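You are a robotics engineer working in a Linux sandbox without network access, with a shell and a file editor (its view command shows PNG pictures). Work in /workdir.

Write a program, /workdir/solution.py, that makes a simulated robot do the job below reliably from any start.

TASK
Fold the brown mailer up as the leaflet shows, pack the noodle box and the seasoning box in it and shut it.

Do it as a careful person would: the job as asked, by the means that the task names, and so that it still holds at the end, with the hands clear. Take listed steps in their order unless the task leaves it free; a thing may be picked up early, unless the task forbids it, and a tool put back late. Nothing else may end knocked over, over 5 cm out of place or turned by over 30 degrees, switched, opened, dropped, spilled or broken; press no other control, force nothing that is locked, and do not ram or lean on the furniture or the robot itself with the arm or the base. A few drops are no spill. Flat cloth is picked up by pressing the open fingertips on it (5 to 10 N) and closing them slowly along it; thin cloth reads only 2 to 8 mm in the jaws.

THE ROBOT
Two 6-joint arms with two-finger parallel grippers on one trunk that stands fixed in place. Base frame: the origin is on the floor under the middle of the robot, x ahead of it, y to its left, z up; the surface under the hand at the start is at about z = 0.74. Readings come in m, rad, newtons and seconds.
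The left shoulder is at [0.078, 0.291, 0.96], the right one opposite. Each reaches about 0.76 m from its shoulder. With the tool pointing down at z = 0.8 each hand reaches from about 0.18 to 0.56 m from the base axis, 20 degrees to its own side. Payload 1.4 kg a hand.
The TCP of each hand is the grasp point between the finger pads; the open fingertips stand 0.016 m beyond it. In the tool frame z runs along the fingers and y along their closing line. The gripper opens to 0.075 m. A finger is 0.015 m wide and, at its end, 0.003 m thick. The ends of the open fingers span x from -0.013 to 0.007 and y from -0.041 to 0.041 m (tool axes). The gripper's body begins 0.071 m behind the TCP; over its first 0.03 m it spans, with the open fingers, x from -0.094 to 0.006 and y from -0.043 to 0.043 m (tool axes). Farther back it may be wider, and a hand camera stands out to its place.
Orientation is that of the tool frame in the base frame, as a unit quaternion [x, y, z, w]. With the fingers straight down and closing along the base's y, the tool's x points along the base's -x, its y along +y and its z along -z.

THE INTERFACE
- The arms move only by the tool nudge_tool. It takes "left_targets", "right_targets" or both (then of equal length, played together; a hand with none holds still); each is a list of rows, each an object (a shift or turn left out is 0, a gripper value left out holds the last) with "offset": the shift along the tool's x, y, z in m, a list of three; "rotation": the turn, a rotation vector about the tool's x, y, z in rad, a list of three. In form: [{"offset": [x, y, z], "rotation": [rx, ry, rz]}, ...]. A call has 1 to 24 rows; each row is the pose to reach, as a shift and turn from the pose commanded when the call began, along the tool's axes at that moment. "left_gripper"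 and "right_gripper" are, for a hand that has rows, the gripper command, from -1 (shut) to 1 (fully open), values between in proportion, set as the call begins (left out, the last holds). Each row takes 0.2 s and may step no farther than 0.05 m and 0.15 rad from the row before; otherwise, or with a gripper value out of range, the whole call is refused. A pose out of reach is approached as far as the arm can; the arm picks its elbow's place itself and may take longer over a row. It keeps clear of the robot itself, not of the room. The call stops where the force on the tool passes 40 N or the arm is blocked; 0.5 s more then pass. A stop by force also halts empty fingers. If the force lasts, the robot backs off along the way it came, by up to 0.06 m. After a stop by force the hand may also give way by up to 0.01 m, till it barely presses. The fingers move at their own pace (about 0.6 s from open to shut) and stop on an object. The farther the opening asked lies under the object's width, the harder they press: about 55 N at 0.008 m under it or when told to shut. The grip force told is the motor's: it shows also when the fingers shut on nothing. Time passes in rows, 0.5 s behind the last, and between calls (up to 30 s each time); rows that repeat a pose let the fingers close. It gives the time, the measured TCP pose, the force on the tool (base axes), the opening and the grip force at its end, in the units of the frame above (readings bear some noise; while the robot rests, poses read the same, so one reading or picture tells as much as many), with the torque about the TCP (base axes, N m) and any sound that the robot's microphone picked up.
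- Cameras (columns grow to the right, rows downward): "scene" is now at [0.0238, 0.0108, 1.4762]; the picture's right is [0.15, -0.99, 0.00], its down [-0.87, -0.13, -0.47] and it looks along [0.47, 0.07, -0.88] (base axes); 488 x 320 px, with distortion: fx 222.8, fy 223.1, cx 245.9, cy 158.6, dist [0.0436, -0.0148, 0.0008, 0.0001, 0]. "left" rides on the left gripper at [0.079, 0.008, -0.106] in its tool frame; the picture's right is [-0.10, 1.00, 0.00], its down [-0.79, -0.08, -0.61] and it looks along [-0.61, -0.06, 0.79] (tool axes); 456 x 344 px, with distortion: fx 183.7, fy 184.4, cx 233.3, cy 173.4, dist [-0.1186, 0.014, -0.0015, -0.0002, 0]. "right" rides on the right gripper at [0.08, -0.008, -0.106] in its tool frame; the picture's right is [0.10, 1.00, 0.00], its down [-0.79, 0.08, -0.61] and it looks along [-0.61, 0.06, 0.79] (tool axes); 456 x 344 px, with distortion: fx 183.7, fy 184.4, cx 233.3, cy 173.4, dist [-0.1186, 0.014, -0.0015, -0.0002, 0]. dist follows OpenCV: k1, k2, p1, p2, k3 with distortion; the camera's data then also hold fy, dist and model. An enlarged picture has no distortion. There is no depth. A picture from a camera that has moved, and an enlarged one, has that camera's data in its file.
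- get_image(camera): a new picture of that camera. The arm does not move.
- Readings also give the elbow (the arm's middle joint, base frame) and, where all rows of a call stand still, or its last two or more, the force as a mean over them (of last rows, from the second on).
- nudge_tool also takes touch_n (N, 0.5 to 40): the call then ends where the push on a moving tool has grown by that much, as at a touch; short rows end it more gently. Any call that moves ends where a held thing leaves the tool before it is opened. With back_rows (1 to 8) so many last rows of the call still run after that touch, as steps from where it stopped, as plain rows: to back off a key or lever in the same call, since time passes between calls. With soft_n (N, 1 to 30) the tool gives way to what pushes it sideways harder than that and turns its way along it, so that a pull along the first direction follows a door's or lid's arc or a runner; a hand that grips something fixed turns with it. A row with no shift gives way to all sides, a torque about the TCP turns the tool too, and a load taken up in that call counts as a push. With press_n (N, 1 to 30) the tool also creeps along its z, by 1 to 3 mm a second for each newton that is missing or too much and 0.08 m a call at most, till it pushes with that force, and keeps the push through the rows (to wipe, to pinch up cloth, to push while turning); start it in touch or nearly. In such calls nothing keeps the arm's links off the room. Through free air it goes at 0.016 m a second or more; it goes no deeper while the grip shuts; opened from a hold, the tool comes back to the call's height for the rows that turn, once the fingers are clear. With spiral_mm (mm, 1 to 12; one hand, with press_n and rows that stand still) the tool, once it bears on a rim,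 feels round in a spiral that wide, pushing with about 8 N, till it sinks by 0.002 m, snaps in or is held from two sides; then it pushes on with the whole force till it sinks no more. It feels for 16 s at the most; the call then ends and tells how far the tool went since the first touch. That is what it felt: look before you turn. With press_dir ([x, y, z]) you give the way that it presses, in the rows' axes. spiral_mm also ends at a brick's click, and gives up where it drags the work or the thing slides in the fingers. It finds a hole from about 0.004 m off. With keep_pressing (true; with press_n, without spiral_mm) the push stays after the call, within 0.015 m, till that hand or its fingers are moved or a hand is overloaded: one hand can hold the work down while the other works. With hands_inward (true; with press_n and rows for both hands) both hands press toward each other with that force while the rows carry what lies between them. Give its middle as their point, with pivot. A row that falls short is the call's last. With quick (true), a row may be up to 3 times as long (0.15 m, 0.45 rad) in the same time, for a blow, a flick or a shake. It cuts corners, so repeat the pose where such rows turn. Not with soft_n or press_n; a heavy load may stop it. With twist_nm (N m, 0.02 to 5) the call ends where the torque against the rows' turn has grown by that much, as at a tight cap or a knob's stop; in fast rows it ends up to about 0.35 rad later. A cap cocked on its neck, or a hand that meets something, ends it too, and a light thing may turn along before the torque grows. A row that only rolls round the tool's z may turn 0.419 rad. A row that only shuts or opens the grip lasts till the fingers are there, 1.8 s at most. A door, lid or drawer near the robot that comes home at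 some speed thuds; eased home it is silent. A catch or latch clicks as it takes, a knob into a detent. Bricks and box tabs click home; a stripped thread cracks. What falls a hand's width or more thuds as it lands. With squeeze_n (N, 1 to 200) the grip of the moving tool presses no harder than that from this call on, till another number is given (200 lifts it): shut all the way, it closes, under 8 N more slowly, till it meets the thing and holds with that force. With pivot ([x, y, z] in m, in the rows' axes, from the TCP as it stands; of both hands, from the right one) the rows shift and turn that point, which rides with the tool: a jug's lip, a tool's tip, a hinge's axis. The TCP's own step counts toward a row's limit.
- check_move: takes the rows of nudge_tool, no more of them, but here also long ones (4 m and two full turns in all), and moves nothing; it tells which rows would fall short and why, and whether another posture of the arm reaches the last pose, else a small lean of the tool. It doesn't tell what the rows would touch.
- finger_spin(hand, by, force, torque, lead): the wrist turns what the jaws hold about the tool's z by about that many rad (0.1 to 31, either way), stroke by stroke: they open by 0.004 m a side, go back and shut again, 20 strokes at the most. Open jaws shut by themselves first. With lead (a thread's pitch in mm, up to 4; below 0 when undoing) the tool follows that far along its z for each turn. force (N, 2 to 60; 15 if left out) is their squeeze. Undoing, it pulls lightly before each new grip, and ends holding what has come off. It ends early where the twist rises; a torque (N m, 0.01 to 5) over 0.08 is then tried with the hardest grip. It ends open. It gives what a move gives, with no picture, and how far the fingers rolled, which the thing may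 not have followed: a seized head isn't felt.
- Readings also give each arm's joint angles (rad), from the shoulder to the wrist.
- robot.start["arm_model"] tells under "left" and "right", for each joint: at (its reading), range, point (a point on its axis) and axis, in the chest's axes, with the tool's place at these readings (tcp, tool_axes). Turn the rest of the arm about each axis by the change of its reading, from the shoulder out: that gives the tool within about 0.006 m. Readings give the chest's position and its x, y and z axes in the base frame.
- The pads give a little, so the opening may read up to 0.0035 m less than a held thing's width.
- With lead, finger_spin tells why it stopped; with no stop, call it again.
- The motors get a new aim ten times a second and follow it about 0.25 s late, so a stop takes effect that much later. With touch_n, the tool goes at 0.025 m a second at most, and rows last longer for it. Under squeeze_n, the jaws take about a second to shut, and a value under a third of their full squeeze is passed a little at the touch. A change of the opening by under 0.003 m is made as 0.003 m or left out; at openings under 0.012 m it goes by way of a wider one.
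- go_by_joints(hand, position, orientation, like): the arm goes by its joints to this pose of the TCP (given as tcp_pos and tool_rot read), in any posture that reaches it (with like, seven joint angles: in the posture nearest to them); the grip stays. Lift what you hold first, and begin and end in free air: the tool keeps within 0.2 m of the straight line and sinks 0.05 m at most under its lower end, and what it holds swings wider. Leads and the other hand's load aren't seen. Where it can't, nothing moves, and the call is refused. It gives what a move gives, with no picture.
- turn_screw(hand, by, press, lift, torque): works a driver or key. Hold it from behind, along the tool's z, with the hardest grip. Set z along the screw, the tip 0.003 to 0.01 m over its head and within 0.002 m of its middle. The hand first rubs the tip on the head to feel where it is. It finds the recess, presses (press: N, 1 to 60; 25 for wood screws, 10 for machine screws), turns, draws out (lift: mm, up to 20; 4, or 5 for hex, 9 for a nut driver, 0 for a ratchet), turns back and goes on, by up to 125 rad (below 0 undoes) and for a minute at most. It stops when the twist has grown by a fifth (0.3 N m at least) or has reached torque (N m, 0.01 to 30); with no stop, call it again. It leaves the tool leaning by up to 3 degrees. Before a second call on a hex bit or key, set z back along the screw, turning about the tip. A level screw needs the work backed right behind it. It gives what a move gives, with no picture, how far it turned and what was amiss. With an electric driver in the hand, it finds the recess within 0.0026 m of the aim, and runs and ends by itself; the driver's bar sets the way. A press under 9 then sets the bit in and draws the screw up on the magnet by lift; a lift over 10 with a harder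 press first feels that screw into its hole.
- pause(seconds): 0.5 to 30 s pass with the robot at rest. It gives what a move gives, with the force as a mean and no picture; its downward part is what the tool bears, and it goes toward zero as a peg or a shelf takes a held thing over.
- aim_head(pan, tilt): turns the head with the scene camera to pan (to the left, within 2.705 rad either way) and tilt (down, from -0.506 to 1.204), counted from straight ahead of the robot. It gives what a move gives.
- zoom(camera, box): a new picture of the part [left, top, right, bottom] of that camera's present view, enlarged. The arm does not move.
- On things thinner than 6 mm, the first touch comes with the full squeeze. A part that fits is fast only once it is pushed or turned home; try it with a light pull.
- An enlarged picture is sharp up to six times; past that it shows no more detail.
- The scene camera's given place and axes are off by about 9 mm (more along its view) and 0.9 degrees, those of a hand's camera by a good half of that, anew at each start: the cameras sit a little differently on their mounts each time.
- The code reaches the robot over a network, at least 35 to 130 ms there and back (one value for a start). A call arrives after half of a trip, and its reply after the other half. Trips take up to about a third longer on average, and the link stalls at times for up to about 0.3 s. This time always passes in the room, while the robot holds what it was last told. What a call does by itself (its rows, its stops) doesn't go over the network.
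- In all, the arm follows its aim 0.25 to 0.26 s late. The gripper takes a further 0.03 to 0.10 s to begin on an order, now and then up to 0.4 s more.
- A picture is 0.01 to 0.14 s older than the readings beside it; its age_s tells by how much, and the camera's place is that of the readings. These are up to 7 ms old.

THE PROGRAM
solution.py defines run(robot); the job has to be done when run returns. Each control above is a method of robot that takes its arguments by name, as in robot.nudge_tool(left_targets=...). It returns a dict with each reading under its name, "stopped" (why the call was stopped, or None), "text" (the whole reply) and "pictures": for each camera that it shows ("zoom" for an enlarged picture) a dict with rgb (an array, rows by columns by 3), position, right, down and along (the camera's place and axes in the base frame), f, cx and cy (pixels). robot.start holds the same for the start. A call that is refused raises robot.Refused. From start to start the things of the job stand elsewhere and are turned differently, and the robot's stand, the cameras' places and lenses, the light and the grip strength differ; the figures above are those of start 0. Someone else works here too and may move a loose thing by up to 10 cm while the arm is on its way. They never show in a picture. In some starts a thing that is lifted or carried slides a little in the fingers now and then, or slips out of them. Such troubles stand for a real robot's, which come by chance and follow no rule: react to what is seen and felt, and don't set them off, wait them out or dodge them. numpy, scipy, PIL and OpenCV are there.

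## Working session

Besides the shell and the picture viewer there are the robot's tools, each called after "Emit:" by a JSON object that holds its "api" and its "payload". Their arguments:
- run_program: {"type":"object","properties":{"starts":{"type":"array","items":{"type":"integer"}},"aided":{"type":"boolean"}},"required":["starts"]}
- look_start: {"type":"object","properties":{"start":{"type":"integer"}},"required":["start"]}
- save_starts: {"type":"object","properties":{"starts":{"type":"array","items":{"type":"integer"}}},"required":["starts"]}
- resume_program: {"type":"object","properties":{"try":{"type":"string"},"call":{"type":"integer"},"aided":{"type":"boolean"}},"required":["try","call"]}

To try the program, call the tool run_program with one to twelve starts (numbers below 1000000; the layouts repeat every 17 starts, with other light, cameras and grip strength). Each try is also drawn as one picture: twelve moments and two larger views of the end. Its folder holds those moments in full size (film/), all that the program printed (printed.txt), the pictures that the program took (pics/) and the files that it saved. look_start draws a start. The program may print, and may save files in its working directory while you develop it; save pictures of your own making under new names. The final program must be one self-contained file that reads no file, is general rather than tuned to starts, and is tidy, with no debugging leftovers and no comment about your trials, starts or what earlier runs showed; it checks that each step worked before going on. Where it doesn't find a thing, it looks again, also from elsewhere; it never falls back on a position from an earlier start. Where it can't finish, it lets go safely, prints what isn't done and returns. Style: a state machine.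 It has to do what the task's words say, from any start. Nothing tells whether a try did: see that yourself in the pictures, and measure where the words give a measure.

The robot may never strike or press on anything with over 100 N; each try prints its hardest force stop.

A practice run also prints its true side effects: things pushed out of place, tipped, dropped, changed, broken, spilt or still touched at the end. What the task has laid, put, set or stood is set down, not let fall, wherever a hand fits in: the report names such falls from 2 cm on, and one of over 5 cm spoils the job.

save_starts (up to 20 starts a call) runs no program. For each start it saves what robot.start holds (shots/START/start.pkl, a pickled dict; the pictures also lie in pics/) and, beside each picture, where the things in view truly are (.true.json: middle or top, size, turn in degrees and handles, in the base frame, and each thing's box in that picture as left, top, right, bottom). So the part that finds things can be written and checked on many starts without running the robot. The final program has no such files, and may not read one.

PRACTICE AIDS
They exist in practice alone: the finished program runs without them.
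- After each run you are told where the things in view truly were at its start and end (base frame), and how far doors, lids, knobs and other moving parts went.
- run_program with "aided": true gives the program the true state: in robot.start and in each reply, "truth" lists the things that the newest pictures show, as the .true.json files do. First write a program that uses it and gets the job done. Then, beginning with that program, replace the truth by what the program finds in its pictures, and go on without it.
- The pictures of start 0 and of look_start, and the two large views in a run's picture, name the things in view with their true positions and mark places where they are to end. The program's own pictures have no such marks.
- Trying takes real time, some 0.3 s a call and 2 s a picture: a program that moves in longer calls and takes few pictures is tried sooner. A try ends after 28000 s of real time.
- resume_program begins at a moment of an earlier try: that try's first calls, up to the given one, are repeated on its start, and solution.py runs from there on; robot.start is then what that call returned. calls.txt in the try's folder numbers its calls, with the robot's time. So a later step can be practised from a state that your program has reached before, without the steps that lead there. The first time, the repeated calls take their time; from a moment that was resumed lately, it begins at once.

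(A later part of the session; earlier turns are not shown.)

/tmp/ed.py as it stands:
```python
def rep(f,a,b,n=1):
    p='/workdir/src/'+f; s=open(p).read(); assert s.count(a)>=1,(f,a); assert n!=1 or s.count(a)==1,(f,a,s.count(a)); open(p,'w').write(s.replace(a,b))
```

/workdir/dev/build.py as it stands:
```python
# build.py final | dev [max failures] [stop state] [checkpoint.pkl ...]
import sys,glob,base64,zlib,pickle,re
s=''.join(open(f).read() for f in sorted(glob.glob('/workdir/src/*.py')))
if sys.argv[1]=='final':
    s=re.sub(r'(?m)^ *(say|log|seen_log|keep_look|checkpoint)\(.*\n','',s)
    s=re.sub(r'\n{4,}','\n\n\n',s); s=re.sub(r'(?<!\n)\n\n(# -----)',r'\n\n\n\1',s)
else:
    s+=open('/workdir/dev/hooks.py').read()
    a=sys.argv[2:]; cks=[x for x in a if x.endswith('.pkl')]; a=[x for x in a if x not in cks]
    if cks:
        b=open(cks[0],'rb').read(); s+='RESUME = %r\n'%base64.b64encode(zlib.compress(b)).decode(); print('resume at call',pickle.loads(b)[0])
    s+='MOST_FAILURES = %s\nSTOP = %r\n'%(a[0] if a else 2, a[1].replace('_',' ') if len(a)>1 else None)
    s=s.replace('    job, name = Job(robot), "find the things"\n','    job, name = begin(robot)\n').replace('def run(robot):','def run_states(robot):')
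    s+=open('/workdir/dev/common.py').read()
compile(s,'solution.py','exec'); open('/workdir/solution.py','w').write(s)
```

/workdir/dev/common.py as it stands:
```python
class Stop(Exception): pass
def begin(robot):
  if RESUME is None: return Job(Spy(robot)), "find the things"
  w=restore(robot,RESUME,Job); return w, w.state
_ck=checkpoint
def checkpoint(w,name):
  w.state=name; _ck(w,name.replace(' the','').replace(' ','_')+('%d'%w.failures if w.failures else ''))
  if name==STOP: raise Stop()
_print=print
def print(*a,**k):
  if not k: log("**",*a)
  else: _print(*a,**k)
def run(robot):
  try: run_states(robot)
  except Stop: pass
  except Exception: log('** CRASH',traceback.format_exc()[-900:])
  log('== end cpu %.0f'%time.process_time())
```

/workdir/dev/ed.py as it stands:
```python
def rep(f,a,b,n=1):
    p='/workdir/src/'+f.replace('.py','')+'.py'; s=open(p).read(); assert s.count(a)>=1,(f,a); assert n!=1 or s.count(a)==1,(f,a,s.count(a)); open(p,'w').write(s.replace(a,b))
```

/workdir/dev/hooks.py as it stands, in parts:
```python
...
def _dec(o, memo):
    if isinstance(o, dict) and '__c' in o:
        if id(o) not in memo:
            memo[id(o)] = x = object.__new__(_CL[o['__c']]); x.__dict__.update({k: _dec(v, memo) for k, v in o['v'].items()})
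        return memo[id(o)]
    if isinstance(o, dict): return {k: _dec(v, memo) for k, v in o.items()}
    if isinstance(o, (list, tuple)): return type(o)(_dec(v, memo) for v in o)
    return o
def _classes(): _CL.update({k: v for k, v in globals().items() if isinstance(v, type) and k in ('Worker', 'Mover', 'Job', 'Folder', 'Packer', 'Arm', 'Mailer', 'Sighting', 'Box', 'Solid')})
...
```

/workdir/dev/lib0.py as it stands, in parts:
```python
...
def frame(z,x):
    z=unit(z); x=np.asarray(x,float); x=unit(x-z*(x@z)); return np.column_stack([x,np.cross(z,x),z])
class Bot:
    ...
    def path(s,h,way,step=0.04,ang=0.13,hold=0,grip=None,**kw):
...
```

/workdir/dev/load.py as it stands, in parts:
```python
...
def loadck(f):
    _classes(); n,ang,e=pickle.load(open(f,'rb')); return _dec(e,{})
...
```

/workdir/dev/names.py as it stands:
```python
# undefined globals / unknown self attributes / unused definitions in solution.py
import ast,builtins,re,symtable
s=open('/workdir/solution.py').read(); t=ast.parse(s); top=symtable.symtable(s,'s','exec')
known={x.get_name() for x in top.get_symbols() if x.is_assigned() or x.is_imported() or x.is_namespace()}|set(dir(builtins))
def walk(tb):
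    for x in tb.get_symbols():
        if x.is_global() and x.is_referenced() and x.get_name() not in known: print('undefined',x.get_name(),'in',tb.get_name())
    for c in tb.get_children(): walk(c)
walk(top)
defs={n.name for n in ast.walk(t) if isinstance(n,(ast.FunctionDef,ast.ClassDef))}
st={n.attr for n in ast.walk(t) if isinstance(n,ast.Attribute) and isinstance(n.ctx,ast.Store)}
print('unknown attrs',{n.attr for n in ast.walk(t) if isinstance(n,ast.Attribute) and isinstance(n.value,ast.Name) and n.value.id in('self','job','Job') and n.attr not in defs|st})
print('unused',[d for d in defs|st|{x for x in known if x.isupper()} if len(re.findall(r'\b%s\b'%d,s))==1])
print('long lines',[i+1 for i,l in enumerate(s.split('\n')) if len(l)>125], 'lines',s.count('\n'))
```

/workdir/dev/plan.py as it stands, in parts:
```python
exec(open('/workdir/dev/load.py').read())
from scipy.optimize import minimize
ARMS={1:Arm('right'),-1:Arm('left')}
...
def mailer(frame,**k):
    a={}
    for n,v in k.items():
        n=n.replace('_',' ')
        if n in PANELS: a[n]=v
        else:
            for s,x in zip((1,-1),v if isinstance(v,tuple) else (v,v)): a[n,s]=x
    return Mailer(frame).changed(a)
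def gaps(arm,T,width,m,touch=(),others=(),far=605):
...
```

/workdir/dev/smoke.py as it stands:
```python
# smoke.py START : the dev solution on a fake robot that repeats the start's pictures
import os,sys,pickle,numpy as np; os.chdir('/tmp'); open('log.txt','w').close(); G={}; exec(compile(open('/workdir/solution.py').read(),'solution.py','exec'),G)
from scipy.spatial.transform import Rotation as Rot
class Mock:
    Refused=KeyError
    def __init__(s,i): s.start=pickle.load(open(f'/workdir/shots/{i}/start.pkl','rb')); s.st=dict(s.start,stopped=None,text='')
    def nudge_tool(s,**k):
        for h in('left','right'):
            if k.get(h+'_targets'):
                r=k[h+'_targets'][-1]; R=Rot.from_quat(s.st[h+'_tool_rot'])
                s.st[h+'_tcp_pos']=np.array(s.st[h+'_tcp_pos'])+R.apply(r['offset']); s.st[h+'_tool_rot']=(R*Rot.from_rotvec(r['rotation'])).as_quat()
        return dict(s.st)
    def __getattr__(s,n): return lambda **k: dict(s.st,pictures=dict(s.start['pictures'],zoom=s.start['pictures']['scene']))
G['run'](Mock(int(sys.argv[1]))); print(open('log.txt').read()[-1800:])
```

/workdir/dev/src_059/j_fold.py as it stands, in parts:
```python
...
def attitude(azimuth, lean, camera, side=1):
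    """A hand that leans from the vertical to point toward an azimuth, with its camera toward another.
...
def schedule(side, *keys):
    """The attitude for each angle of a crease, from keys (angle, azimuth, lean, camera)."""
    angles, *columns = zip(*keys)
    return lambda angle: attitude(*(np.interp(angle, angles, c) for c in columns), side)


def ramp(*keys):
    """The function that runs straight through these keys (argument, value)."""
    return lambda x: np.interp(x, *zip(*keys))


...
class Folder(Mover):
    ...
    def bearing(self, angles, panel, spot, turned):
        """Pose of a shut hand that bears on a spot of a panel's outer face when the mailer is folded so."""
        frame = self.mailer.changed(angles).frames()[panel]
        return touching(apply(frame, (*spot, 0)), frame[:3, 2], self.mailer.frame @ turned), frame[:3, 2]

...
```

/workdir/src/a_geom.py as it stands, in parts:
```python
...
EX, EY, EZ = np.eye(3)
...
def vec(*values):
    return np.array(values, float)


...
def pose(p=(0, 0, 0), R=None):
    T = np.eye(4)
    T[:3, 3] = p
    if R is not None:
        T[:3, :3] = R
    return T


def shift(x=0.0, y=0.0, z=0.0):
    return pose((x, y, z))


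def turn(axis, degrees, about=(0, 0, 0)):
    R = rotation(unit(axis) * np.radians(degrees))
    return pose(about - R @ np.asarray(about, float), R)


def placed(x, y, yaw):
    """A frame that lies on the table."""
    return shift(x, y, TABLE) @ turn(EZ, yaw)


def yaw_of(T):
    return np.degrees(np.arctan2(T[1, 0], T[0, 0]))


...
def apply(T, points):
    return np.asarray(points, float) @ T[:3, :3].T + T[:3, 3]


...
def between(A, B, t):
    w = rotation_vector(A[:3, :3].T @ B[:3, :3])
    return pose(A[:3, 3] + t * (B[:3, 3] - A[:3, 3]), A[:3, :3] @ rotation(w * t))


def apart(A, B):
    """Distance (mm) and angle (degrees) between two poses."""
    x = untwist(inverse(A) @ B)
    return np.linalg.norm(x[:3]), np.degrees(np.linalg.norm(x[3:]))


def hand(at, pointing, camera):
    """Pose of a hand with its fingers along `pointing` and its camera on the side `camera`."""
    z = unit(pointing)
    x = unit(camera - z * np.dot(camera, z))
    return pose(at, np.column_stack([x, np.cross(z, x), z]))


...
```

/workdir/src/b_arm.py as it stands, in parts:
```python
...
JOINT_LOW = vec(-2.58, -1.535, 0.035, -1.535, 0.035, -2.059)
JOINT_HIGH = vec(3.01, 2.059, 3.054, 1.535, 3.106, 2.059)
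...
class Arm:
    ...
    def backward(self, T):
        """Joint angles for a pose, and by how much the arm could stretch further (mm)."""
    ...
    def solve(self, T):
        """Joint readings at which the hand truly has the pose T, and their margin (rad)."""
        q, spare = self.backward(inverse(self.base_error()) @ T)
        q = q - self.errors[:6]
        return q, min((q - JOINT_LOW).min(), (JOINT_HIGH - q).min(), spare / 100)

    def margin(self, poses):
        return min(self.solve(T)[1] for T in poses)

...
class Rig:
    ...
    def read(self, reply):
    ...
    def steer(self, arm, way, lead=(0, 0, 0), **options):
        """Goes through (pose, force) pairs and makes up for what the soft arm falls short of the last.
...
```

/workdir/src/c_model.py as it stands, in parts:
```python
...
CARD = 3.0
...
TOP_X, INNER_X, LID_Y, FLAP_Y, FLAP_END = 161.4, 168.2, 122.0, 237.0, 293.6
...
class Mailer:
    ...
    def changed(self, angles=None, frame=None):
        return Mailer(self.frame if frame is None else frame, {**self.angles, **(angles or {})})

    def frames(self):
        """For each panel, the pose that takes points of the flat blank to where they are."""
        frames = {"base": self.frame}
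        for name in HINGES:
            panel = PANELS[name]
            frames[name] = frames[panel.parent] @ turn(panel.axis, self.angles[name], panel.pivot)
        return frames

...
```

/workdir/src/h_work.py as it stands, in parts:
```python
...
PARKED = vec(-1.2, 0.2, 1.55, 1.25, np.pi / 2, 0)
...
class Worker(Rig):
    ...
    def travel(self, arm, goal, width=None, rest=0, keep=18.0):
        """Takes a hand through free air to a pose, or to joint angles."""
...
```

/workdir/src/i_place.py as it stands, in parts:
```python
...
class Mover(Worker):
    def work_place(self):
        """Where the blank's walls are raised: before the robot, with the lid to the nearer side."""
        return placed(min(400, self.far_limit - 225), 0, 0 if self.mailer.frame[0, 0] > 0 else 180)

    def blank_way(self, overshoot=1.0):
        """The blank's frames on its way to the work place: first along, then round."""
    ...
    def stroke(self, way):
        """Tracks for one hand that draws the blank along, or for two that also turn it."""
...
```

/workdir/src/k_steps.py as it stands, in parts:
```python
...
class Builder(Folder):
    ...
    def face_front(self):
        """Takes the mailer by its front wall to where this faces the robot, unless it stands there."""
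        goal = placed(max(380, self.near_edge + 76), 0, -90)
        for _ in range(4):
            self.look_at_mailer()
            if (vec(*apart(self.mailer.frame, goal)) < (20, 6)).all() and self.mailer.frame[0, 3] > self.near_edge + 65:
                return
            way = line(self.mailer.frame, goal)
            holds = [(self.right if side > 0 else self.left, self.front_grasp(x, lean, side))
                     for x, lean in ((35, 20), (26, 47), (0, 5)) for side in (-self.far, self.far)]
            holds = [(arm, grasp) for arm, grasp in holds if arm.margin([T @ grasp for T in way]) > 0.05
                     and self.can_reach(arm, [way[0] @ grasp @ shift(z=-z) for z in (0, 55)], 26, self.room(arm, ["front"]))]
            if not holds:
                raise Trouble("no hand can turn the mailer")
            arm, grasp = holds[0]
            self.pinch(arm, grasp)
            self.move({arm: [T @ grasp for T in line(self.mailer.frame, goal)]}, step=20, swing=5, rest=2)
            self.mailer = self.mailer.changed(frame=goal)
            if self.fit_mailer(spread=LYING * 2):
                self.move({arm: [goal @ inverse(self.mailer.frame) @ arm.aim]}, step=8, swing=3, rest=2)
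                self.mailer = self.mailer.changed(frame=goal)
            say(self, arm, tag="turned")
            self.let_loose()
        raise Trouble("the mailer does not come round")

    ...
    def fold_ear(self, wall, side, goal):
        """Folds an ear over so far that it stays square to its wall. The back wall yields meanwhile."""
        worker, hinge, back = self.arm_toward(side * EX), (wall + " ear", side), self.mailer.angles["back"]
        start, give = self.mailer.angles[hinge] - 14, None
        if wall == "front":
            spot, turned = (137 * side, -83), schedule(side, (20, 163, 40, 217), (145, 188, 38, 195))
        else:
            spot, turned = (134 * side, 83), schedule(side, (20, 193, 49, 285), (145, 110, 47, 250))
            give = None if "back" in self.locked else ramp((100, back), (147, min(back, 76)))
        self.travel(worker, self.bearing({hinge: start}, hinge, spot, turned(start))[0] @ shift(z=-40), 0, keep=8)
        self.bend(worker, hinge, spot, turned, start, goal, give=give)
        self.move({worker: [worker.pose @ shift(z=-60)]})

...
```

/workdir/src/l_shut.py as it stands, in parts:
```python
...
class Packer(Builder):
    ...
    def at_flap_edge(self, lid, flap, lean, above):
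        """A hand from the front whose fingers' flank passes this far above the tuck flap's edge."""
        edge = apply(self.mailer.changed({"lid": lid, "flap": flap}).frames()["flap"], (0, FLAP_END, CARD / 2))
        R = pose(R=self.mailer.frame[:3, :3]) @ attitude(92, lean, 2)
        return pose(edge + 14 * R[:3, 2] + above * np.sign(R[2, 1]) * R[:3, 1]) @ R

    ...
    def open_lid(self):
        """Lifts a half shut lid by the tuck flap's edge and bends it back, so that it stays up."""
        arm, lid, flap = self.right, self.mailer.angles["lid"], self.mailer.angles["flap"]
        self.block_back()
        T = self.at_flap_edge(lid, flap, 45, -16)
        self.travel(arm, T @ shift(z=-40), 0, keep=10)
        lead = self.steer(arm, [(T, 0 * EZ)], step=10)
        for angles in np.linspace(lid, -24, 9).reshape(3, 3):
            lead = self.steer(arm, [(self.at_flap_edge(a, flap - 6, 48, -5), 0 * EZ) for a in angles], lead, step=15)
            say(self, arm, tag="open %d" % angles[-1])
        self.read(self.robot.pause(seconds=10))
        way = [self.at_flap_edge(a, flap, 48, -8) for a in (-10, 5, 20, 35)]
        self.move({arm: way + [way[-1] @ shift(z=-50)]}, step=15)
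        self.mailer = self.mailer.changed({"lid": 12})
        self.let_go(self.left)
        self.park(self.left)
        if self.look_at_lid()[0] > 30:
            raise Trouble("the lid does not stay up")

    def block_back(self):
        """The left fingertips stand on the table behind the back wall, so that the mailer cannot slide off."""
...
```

```bash
cd /workdir; python3 - <<'E'
exec(open('/workdir/dev/ed.py').read())
rep('k_steps','''            spot, turned = (137 * side, -83), schedule(side, (20, 163, 40, 217), (145, 188, 38, 195))
        else:
            spot, turned = (134 * side, 83), schedule(side, (20, 193, 49, 285), (145, 110, 47, 250))
            give = None if "back" in self.locked else ramp((100, back), (147, min(back, 76)))
        self.travel(worker, self.bearing({hinge: start}, hinge, spot, turned(start))[0] @ shift(z=-40), 0, keep=8)
''','''            spot, choices = (137 * side, -83), [schedule(side, (20, 163, 40, 217), (145, 188, 38, 195))]
        else:
            spot = 134 * side, 83
            choices = [schedule(side, (20, azimuth, 49, 285), (145, 110, 47, 250)) for azimuth in (193, 187, 181)]
            give = None if "back" in self.locked else ramp((100, back), (147, min(back, 76)))
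        for turned in choices:
            before = self.bearing({hinge: start}, hinge, spot, turned(start))[0] @ shift(z=-40)
            if worker.margin([before]) > 0.08:
                break
        self.travel(worker, before, 0, keep=8)
''')
rep('k_steps','goal = placed(max(380, self.near_edge + 76), 0, -90)','goal = placed(max(380, self.near_edge + 72), 0, -90)')
E
python3 dev/build.py dev 1; timeout 280 python3 dev/dry.py runs/059_start106/ck_fold_right_ears.pkl
```

```text
    [0, 0] 0s margin 9.00  gap 999 
fold the right ears    [40, 286] 2s margin 0.12 r:pinch gap 26 r:fold_ear
fold the left ears    [71, 487] 1s margin 0.09 l:fold_ear gap 26 l:fold_ear
fold the right side    [112, 782] 5s margin 0.28 r:raise_side gap 10 r:let_go
fold the left side    [153, 1082] 6s margin 0.21 l:seat_side gap 10 l:seat_side
pack the noodle box    [167, 1185] 5s margin 0.03 l:put_in gap -0 l:put_in
pack the seasoning box    [181, 1294] 4s margin 0.04 r:put_in gap 12 r:take_box
fold the right wing    [197, 1442] 1s margin 0.28 r:fold_wing gap 40 r:fold_wing
fold the left wing    [213, 1590] 1s margin 0.28 r:let_loose gap 40 r:pinch
shut the lid** The mailer is folded, packed and shut.
    [246, 1918] 20s margin 0.09 l:block_back gap 11 l:let_go
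```

```bash
cd /workdir; cat > /tmp/t1.py <<'E'
exec(open('/workdir/dev/plan.py').read())
w=loadck('/workdir/runs/059_start106/ck_fold_right_ears.pkl')
for arm in (w.left,w.right,ARMS[1]):
  print(arm.name,np.degrees(arm.errors[:6]))
  for x in (380,412):
    fr=placed(x,0,-90)
    for tip in (14,7,0):
      tipped=turn(EX,tip,(0,-27,0))
      for h in (85,3):
        T=fr@shift(0,13,h)@tipped@hand(vec(0,0,5),-EZ,-arm.side*EX)
        if h==85: T=shift(x=-15)@T
        q,m=arm.solve(T); print(x,tip,h,np.degrees(q).round(),'%.2f'%m, 'spare %.0f'%arm.backward(T)[1])
print(np.degrees(JOINT_LOW),np.degrees(JOINT_HIGH))
E
python3 /tmp/t1.py
```

```text
left [-0.78 -0.01  0.9   0.86 -1.72 -1.73]
380 14 85 [ 53.  38.  83.  48. 102. -36.] 0.69 spare 90
380 14 3 [ 52.  48.  86.  35. 102. -38.] 0.92 spare 98
380 7 85 [ 51.  42.  75.  56.  96. -38.] 0.56 spare 70
380 7 3 [ 50.  52.  79.  43.  96. -39.] 0.78 spare 77
380 0 85 [ 49.  48.  67.  64.  91. -40.] 0.42 spare 50
380 0 3 [ 47.  57.  69.  52.  91. -41.] 0.61 spare 55
412 14 85 [ 50.  43.  76.  51. 102. -40.] 0.65 spare 71
412 14 3 [ 49.  52.  79.  38. 101. -41.] 0.83 spare 77
412 7 85 [ 48.  48.  66.  60.  96. -41.] 0.49 spare 50
412 7 3 [ 47.  57.  69.  48.  96. -42.] 0.61 spare 55
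412 0 85 [ 46.  54.  55.  69.  91. -43.] 0.33 spare 29
412 0 3 [ 45.  63.  58.  58.  91. -44.] 0.39 spare 33
right [ 0.51  0.86  0.29 -3.41  0.39  1.93]
380 14 85 [ 50.  40.  80.  53.  99. -42.] 0.61 spare 90
380 14 3 [ 49.  50.  83.  41.  99. -43.] 0.83 spare 98
380 7 85 [ 48.  45.  72.  61.  94. -44.] 0.46 spare 70
380 7 3 [ 47.  54.  75.  49.  94. -45.] 0.67 spare 77
380 0 85 [ 46.  51.  62.  70.  89. -45.] 0.31 spare 50
380 0 3 [ 45.  60.  64.  59.  89. -47.] 0.50 spare 55
412 14 85 [ 47.  45.  72.  56.  99. -45.] 0.55 spare 71
412 14 3 [ 46.  54.  75.  44.  99. -46.] 0.72 spare 77
412 7 85 [ 45.  51.  62.  66.  94. -46.] 0.39 spare 50
412 7 3 [ 44.  59.  64.  54.  94. -47.] 0.50 spare 55
412 0 85 [ 43.  58.  48.  77.  89. -48.] 0.20 spare 29
412 0 3 [ 42.  67.  51.  66.  89. -49.] 0.27 spare 33
right [0. 0. 0. 0. 0. 0.]
380 14 85 [ 52.  39.  82.  49. 101. -39.] 0.67 spare 90
380 14 3 [ 50.  49.  85.  36. 101. -41.] 0.90 spare 98
380 7 85 [ 49.  44.  74.  57.  95. -41.] 0.53 spare 70
380 7 3 [ 48.  53.  77.  45.  95. -42.] 0.75 spare 77
380 0 85 [ 47.  49.  65.  66.  90. -43.] 0.39 spare 50
380 0 3 [ 46.  58.  67.  54.  90. -44.] 0.55 spare 55
412 14 85 [ 49.  44.  75.  52. 100. -42.] 0.62 spare 71
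412 14 3 [ 47.  53.  77.  40. 100. -44.] 0.77 spare 77
412 7 85 [ 46.  49.  65.  61.  95. -44.] 0.47 spare 50
412 7 3 [ 45.  58.  67.  50.  95. -45.] 0.55 spare 55
412 0 85 [ 45.  56.  52.  72.  90. -45.] 0.29 spare 29
412 0 3 [ 43.  65.  55.  61.  90. -47.] 0.33 spare 33
[-147.82  -87.95    2.01  -87.95    2.01 -117.97] [172.46 117.97 174.98  87.95 177.96 117.97]
```

```bash
cd /workdir; cat > /tmp/t1.py <<'E'
exec(open('/workdir/dev/plan.py').read())
_classes(); n,ang,e=pickle.load(open('/workdir/runs/059_start102/ck_shut_lid1.pkl','rb')) if os.path.exists('/workdir/runs/059_start102/ck_shut_lid1.pkl') else None
w=_dec(e,{})
print(w.mailer.frame[:3,3],{k:round(v) for k,v in w.mailer.angles.items() if abs(v-90)>3})
arm=w.right
def at(lid,flap,az,lean,above,X=0,cam=2):
    edge=apply(w.mailer.changed({'lid':lid,'flap':flap}).frames()['flap'],(X,FLAP_END,CARD/2))
    R=pose(R=w.mailer.frame[:3,:3])@attitude(az,lean,az-90)
    return pose(edge+14*R[:3,2]+above*np.sign(R[2,1])*R[:3,1])@R
for lid,flap in ((54,53),(40,55),(65,40)):
  m=w.mailer.changed({'lid':lid,'flap':flap})
  for az,lean in ((92,45),(92,60),(92,76),(120,45),(120,60),(135,60),(150,70),(170,70)):
    T=at(lid,flap,az,lean,-16)
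    print(lid,flap,az,lean,gaps(arm,T,0,m,far=700).round(),gaps(arm,T@shift(z=-40),0,m,far=700).round(),gaps(arm,at(-24,flap-6,az,lean+3,-5),0,w.mailer.changed({'lid':-24,'flap':flap-6}),far=700).round())
E
python3 /tmp/t1.py
```

```text
[377.96   4.3  740.  ] {'front': 80, 'lid': 30, 'flap': 12}
54 53 92 45 [49. 11. 99.  6. 99.] [48. 25. 99.  2. 99.] [58. -2. 99. 42. 99.]
54 53 92 60 [35. 11. 99.  7. 99.] [ 33.  25.  99. -11.  99.] [48. -1. 99. 46. 99.]
54 53 92 76 [21. 11. 99. -5. 99.] [ 17.  25.  99. -15.  99.] [39. -1. 99. 42. 99.]
54 53 120 45 [ 33.   6.  99. -14.  99.] [ 31.  18.  99. -12.  99.] [33. -1. 99. 40. 99.]
54 53 120 60 [24.  7. 99.  5. 99.] [ 19.  16.  99. -11.  99.] [31. -2. 99. 40. 99.]
54 53 135 60 [16.  6. 99.  8. 99.] [ 9. 12. 99. -8. 99.] [21. -2. 99. 40. 99.]
54 53 150 70 [ -3.   3.  99. -12.  99.] [-9.  8. 99. -7. 99.] [15. -2. 99. 41. 99.]
54 53 170 70 [ 8. -1. 99. -5. 99.] [ 3.  1. 99. 13. 99.] [-1. -3. 99. 40. 99.]
40 55 92 45 [50. 11. 99. 22. 99.] [49. 25. 99. 21. 99.] [57. -2. 99. 40. 99.]
40 55 92 60 [36. 11. 99. 19. 99.] [34. 25. 99.  5. 99.] [48. -1. 99. 45. 99.]
40 55 92 76 [23. 11. 99. -9. 99.] [18. 25. 99. -8. 99.] [39. -1. 99. 41. 99.]
40 55 120 45 [37.  6. 99. 17. 99.] [36. 18. 99. 21. 99.] [33. -1. 99. 41. 99.]
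40 55 120 60 [26.  7. 99. -5. 99.] [22. 16. 99. -9. 99.] [31. -2. 99. 44. 99.]
40 55 135 60 [19.  6. 99. -3. 99.] [13. 12. 99. -7. 99.] [21. -1. 99. 43. 99.]
40 55 150 70 [11.  3. 99. 10. 99.] [ 3.  8. 99. -7. 99.] [15. -2. 99. 40. 99.]
40 55 170 70 [ 6. -1. 99. 29. 99.] [ 1.  1. 99. 35. 99.] [-1. -3. 99. 43. 99.]
65 40 92 45 [49. 11. 99.  3. 99.] [47. 25. 99. -5. 99.] [58. -1. 99. 40. 99.]
65 40 92 60 [ 34.  11.  99. -12.  99.] [ 32.  25.  99. -14.  99.] [49. -1. 99. 44. 99.]
65 40 92 76 [ 20.  11.  99. -15.  99.] [ 16.  25.  99. -15.  99.] [38. -2. 99. 43. 99.]
65 40 120 45 [32.  6. 99.  2. 99.] [ 29.  18.  99. -14.  99.] [32. -1. 99. 40. 99.]
65 40 120 60 [23.  7. 99. -5. 99.] [ 18.  16.  99. -14.  99.] [30. -2. 99. 43. 99.]
65 40 135 60 [15.  6. 99. -5. 99.] [  8.  12.  99. -14.  99.] [21. -2. 99. 40. 99.]
65 40 150 70 [-12.   3.  99. -12.  99.] [-22.   8.  99. -15.  99.] [15. -2. 99. 41. 99.]
65 40 170 70 [ -1.  -1.  99. -12.  99.] [ 1.  1. 99. -6. 99.] [-2. -3. 99. 41. 99.]
```

```bash
cd /workdir; sed -i 's/for az,lean in ((92,45).*/for az,lean in ((92,35),(92,28),(92,20)):/; s/for lid,flap in ((54,53),(40,55),(65,40))/for lid,flap in ((54,53),(40,55),(65,40),(70,20),(69,60),(35,20))/' /tmp/t1.py; python3 /tmp/t1.py
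```

```text
[377.96   4.3  740.  ] {'front': 80, 'lid': 30, 'flap': 12}
54 53 92 35 [59. 11. 99. 13. 99.] [54. 25. 99. 10. 99.] [44. -1. 99. 41. 99.]
54 53 92 28 [56. 11. 99. 20. 99.] [48. 26. 99. 23. 99.] [31.  0. 99. 40. 99.]
54 53 92 20 [49. 11. 99. 32. 99.] [41. 26. 99. 37. 99.] [15.  0. 99. 40. 99.]
40 55 92 35 [57. 11. 99. 37. 99.] [48. 25. 99. 41. 99.] [45. -0. 99. 42. 99.]
40 55 92 28 [50. 11. 99. 42. 99.] [42. 26. 99. 41. 99.] [31.  0. 99. 42. 99.]
40 55 92 20 [42. 11. 99. 44. 99.] [34. 26. 99. 41. 99.] [16.  0. 99. 41. 99.]
65 40 92 35 [58. 11. 99.  2. 99.] [57. 25. 99. -2. 99.] [39. -2. 99. 41. 99.]
65 40 92 28 [59. 11. 99.  8. 99.] [51. 26. 99.  5. 99.] [25. -1. 99. 41. 99.]
65 40 92 20 [52. 11. 99. 18. 99.] [45. 26. 99. 20. 99.] [10. -0. 99. 41. 99.]
70 20 92 35 [58. 11. 99. -4. 99.] [55. 25. 99. -3. 99.] [32. -1. 99. 41. 99.]
70 20 92 28 [58. 11. 99.  5. 99.] [50. 26. 99. 11. 99.] [18. -1. 99. 41. 99.]
70 20 92 20 [51. 11. 99. 19. 99.] [43. 26. 99. 25. 99.] [ 3. -1. 99. 45. 99.]
69 60 92 35 [57. 11. 99. 11. 99.] [58. 25. 99. -8. 99.] [46.  0. 99. 40. 99.]
69 60 92 28 [61. 11. 99. 17. 99.] [57. 24. 99.  7. 99.] [33.  0. 99. 40. 99.]
69 60 92 20 [58. 11. 99. 26. 99.] [50. 23. 99. 24. 99.] [18.  0. 99. 42. 99.]
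35 20 92 35 [48. 11. 99. 43. 99.] [40. 25. 99. 65. 99.] [32. -1. 99. 41. 99.]
35 20 92 28 [41. 11. 99. 41. 99.] [33. 26. 99. 43. 99.] [18. -1. 99. 41. 99.]
35 20 92 20 [33. 11. 99. 41. 99.] [25. 26. 99. 41. 99.] [ 3. -1. 99. 45. 99.]
```

```bash
cd /workdir; python3 - <<'E'
exec(open('/workdir/dev/ed.py').read())
rep('l_shut','''        self.block_back()
        T = self.at_flap_edge(lid, flap, 45, -16)
        self.travel(arm, T @ shift(z=-40), 0, keep=10)
        lead = self.steer(arm, [(T, 0 * EZ)], step=10)
        for angles in np.linspace(lid, -24, 9).reshape(3, 3):
            lead = self.steer(arm, [(self.at_flap_edge(a, flap - 6, 48, -5), 0 * EZ) for a in angles], lead, step=15)
''','''        lean = ramp((0, 42), (45, 32), (65, 22))
        self.block_back()
        T = self.at_flap_edge(lid, flap, lean(lid), -14)
        self.travel(arm, T @ shift(z=-30), 0, keep=10)
        lead = self.steer(arm, [(T @ shift(z=6), 0 * EZ)], step=10)
        for angles in np.linspace(lid, -24, 9).reshape(3, 3):
            way = [(self.at_flap_edge(a, flap - 6, lean(a), -6) @ shift(z=6), 0 * EZ) for a in angles]
            lead = self.steer(arm, way, lead, step=15)
''')
rep('l_shut','way = [self.at_flap_edge(a, flap, 48, -8) for a in (-10, 5, 20, 35)]','way = [self.at_flap_edge(a, flap, lean(a), -9) for a in (-10, 5, 20, 35)]')
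E
python3 dev/build.py dev 1; (timeout 250 python3 dev/dry.py runs/059_start102/ck_shut_lid1.pkl lid=54 flap=53 > /tmp/d1.txt 2>&1 &) ; timeout 280 python3 dev/dry.py runs/059_start109/ck_lift_edges.pkl; cat /tmp/d1.txt; ls runs/059_start110
```

```text
    [0, 0] 0s margin 9.00  gap 999 
lift the edges    [20, 231] 1s margin 0.28 r:lift_edge gap 28 l:hold_down
fold the back wall    [40, 413] 0s margin 0.19 l:slip_under gap 7 r:hold_down
fold the front wall    [59, 558] 6s margin 0.05 l:hold_down gap 12 r:fold_front
fold the right ears    [99, 843] 1s margin 0.11 l:pinch gap 17 r:fold_ear
fold the left ears    [130, 1039] 1s margin 0.28 r:let_loose gap 17 l:fold_ear
fold the right side    [171, 1330] 5s margin 0.28 r:raise_side gap 10 r:seat_side
fold the left side    [212, 1625] 14s margin 0.28 r:let_loose gap 10 l:seat_side
pack the noodle box    [226, 1722] 2s margin 0.09 l:put_in gap 0 l:put_in
pack the seasoning box    [240, 1814] 1s margin 0.14 r:put_in gap 12 r:take_box
fold the right wing    [256, 1957] 1s margin 0.28 r:fold_wing gap 40 r:fold_wing
fold the left wing    [272, 2100] 1s margin 0.28 r:let_loose gap 40 r:pinch
shut the lid** The mailer is folded, packed and shut.
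    [305, 2428] 4s margin 0.08 r:tuck gap 11 l:block_back

    [0, 0] 0s margin 9.00  gap 999 
shut the lid** The mailer is folded, packed and shut.
    [45, 475] 20s margin 0.08 r:<lambda> gap 11 l:block_back

calls.txt
ck_calibrate_cameras.pkl
ck_find_things.pkl
ck_make_room.pkl
ck_slide_blank.pkl
ck_slide_blank1.pkl
ck_slide_blank2.pkl
film
film.png
log.txt
looks.pkl
pics
printed.txt
solution.py
```

```bash
cd /workdir; cat > dev/mc_slide.py <<'E'
# Monte Carlo of the slide planner from the checkpoints of a run
exec(open('/workdir/dev/load.py').read())
rng=np.random.default_rng(int(sys.argv[2]) if len(sys.argv)>2 else 0)
for f in sorted(glob.glob('/workdir/runs/%s_start*/ck_slide_blank*.pkl'%sys.argv[1])):
    w=loadck(f); w.__class__=Job
    for a in w.arms: a.joints=a.aimed=PARKED.copy(); a.load=[]
    f0=w.mailer.frame; out=[]
    for k in range(int(sys.argv[3]) if len(sys.argv)>3 else 2):
        T=f0 if k==0 else placed(*(f0[:2,3]+rng.uniform(-70,70,2)),yaw_of(f0)+rng.uniform(-20,20))
        w.mailer=w.mailer.changed(frame=T); res='slow'
        for n in range(9):
            if (vec(*apart(w.mailer.frame,w.work_place()))<(15,5)).all(): res=str(n); break
            try: ways,reached=w.stroke(w.blank_way(1.25))
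            except Trouble as t: res='FAIL(%s y%.0f)'%(w.mailer.frame[:2,3].round(),yaw_of(w.mailer.frame)); break
            N=between(w.mailer.frame,reached,rng.uniform(0.65,0.9))
            w.mailer=w.mailer.changed(frame=placed(*(N[:2,3]+rng.normal(0,4,2)),yaw_of(N)+rng.normal(0,6 if len(ways)==1 else 1.5)))
        out.append(res)
    print(f[-32:],f0[:2,3].round(),'%.0f'%yaw_of(f0),w.near_edge,out,flush=True)
E
timeout 500 python3 dev/mc_slide.py 059 0 3
```

```text
/059_start102/ck_slide_blank.pkl [404. -42.] -28 235.0 ['1', '3', '3']
/059_start106/ck_slide_blank.pkl [536. 198.] 151 340.0 ['3', '3', '2']
/059_start108/ck_slide_blank.pkl [459.  35.] -34 225.0 ['3', '2', '2']
/059_start109/ck_slide_blank.pkl [430. 219.] -57 285.0 ['2', '2', '3']
/059_start110/ck_slide_blank.pkl [458. -27.] 179 280.0 ['1', '1', '2']
059_start110/ck_slide_blank1.pkl [458. -27.] 179 280.0 ['1', '2', '2']
059_start110/ck_slide_blank2.pkl [458. -27.] 179 280.0 ['1', '2', '1']
/059_start111/ck_slide_blank.pkl [450.  91.] -149 280.0 ['2', '2', '2']
/059_start112/ck_slide_blank.pkl [338.  52.] -79 225.0 ['2', '1', '3']
/059_start115/ck_slide_blank.pkl [422. -43.] -27 235.0 ['1', '2', '2']
/059_start118/ck_slide_blank.pkl [ 441. -149.] 30 285.0 ['3', '2', '2']
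```

```bash
cd /workdir; cat dev/ov.sh; bash dev/ov.sh 059 | cut -c1-200 | head -70; grep -l "left the tool" runs/*/calls.txt runs/*/log.txt 2>/dev/null | wc -l; ls runs | wc -l
```

```text
# ov.sh RUN : troubles and ends of all starts of a run
cd /workdir; for d in runs/$1_start*; do echo "#### ${d##*start}"; grep -E '^(\*\*|   !!|   !F|== end)' $d/log.txt | grep -v 'held thing\|click' | sed -e 's/(the readings.*//' -e "s/^\*\* Trouble in //" -e 's/a move was cut short: //' -e 's/^\(\*\* Not done: [^,]*\),.*/\1/' -e 's/out of reach, approached as far as the arm can: //' | cut -c1-170; done
#### 102
   !! #280 left hand row 14 (row 14: the arm would meet the robot's body; short by 0.012 m and 0.157 rad)
'fold the right ears': out of reach
   !! #299 left hand row 13 (row 13: the arm would meet the robot's body; short by 0.003 m and 0.035 rad)
'fold the right ears': out of reach
   !! #419 left hand row 13 (row 13: the arm would meet the robot's body; short by 0.006 m and 0.087 rad)
'fold the right side': out of reach
   !! #444 left hand row 13 (row 13: the arm would meet the robot's body; short by 0.007 m and 0.087 rad)
'fold the right side': out of reach
   !! #610 left hand row 13 (row 13: the arm would meet the robot's body; short by 0.009 m and 0.105 rad)
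'fold the right wing': out of reach
'shut the lid': the lid does not stay shut
'shut the lid': the lid does not stay shut
'shut the lid': the lid does not stay shut
** Not done: shut the lid
== end cpu 102
#### 103
'calibrate the cameras': the mailer does not look as it should
** While letting go: the mailer does not look as it should
** While letting go: the mailer does not look as it should
'calibrate the cameras': the mailer does not look as it should
** While letting go: the mailer does not look as it should
** While letting go: the mailer does not look as it should
'calibrate the cameras': the mailer does not look as it should
** While letting go: the mailer does not look as it should
** While letting go: the mailer does not look as it should
** Not done: calibrate the cameras
== end cpu 8
#### 106
'fold the right ears': the mailer is not to be seen
** While letting go: the mailer is not to be seen
'fold the right ears': the mailer is not to be seen
'fold the right ears': the mailer is not to be seen
** Not done: fold the right ears
== end cpu 46
#### 108
   !! #382 left hand row 13 (row 13: the arm would meet the robot's body; short by 0.004 m and 0.052 rad)
'fold the right side': out of reach
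** The mailer is folded, packed and shut.
== end cpu 84
#### 109
** The mailer is folded, packed and shut.
== end cpu 86
#### 110
'slide the blank': no hand can slide the blank
'slide the blank': no hand can slide the blank
'slide the blank': no hand can slide the blank
** Not done: slide the blank
== end cpu 9
#### 111
   !F #388 right [-10.3, -21.4, 25.0]
   !! #389 stopped in row 3 (right hand): the force on the tool passed its limit at 43 N 
'fold the right side': stopped in row 3 (right hand): the force on the tool passed its limit at 43 N 
'fold the right side': the inner wall does not stay down
   !F #455 right [-13.2, -13.6, 28.3]
   !! #456 stopped in row 2 (right hand): the force on the tool passed its limit at 42 N 
'fold the right side': stopped in row 2 (right hand): the force on the tool passed its limit at 42 N 
** Not done: fold the right side
== end cpu 41
#### 112
   !! #215 stopped in row 2 (left hand): the force on the tool passed its limit at 40 N 
'fold the front wall': stopped in row 2 (left hand): the force on the tool passed its limit at 40 N 
   !F #377 right [-15.6, -14.2, 25.6]
   !! #378 stopped in row 2 (right hand): the force on the tool passed its limit at 40 N 
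'fold the right side': stopped in row 2 (right hand): the force on the tool passed its limit at 40 N 
   !F #406 right [-13.9, -6.5, 29.5]
   !F #407 right [-13.5, -6.0, 28.7]
'fold the right side': the inner wall does not stay down
'fold the right side': the inner wall does not stay down
** Not done: fold the right side
18
89
```

```bash
cd /workdir; python3 dev/build.py final && python3 dev/names.py; python3 dev/build.py dev 3; timeout 500 python3 dev/smoke.py 0 2>&1 | tail -12
```

```text
unknown attrs {'PITCH', 'CORNER'}
unused ['run']
long lines [984, 1232, 1819, 1821, 1927, 1928, 1940] lines 2183
   look#30 0.74 n210  
** Trouble in 'calibrate the cameras': the left camera does not find the blank where it was
   look#45 0.74 n210  
   look#46 0.74 n210  
== checkpoint calibrate_cameras2 call 46 t 0 
   look#47 0.74 n210  
** Trouble in 'calibrate the cameras': the left camera does not find the blank where it was
   look#62 0.74 n210  
   look#63 0.74 n210  
** Not done: calibrate the cameras, make room, slide the blank, calibrate the arms, lift the edges, fold the back wall, fold the front wall, fold the right ears, fold the left ears, fold the right side, fold the left side, pack the noodle box, pack the seasoning box, fold the right wing, fold the left wing, shut the lid
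== end cpu 7
```

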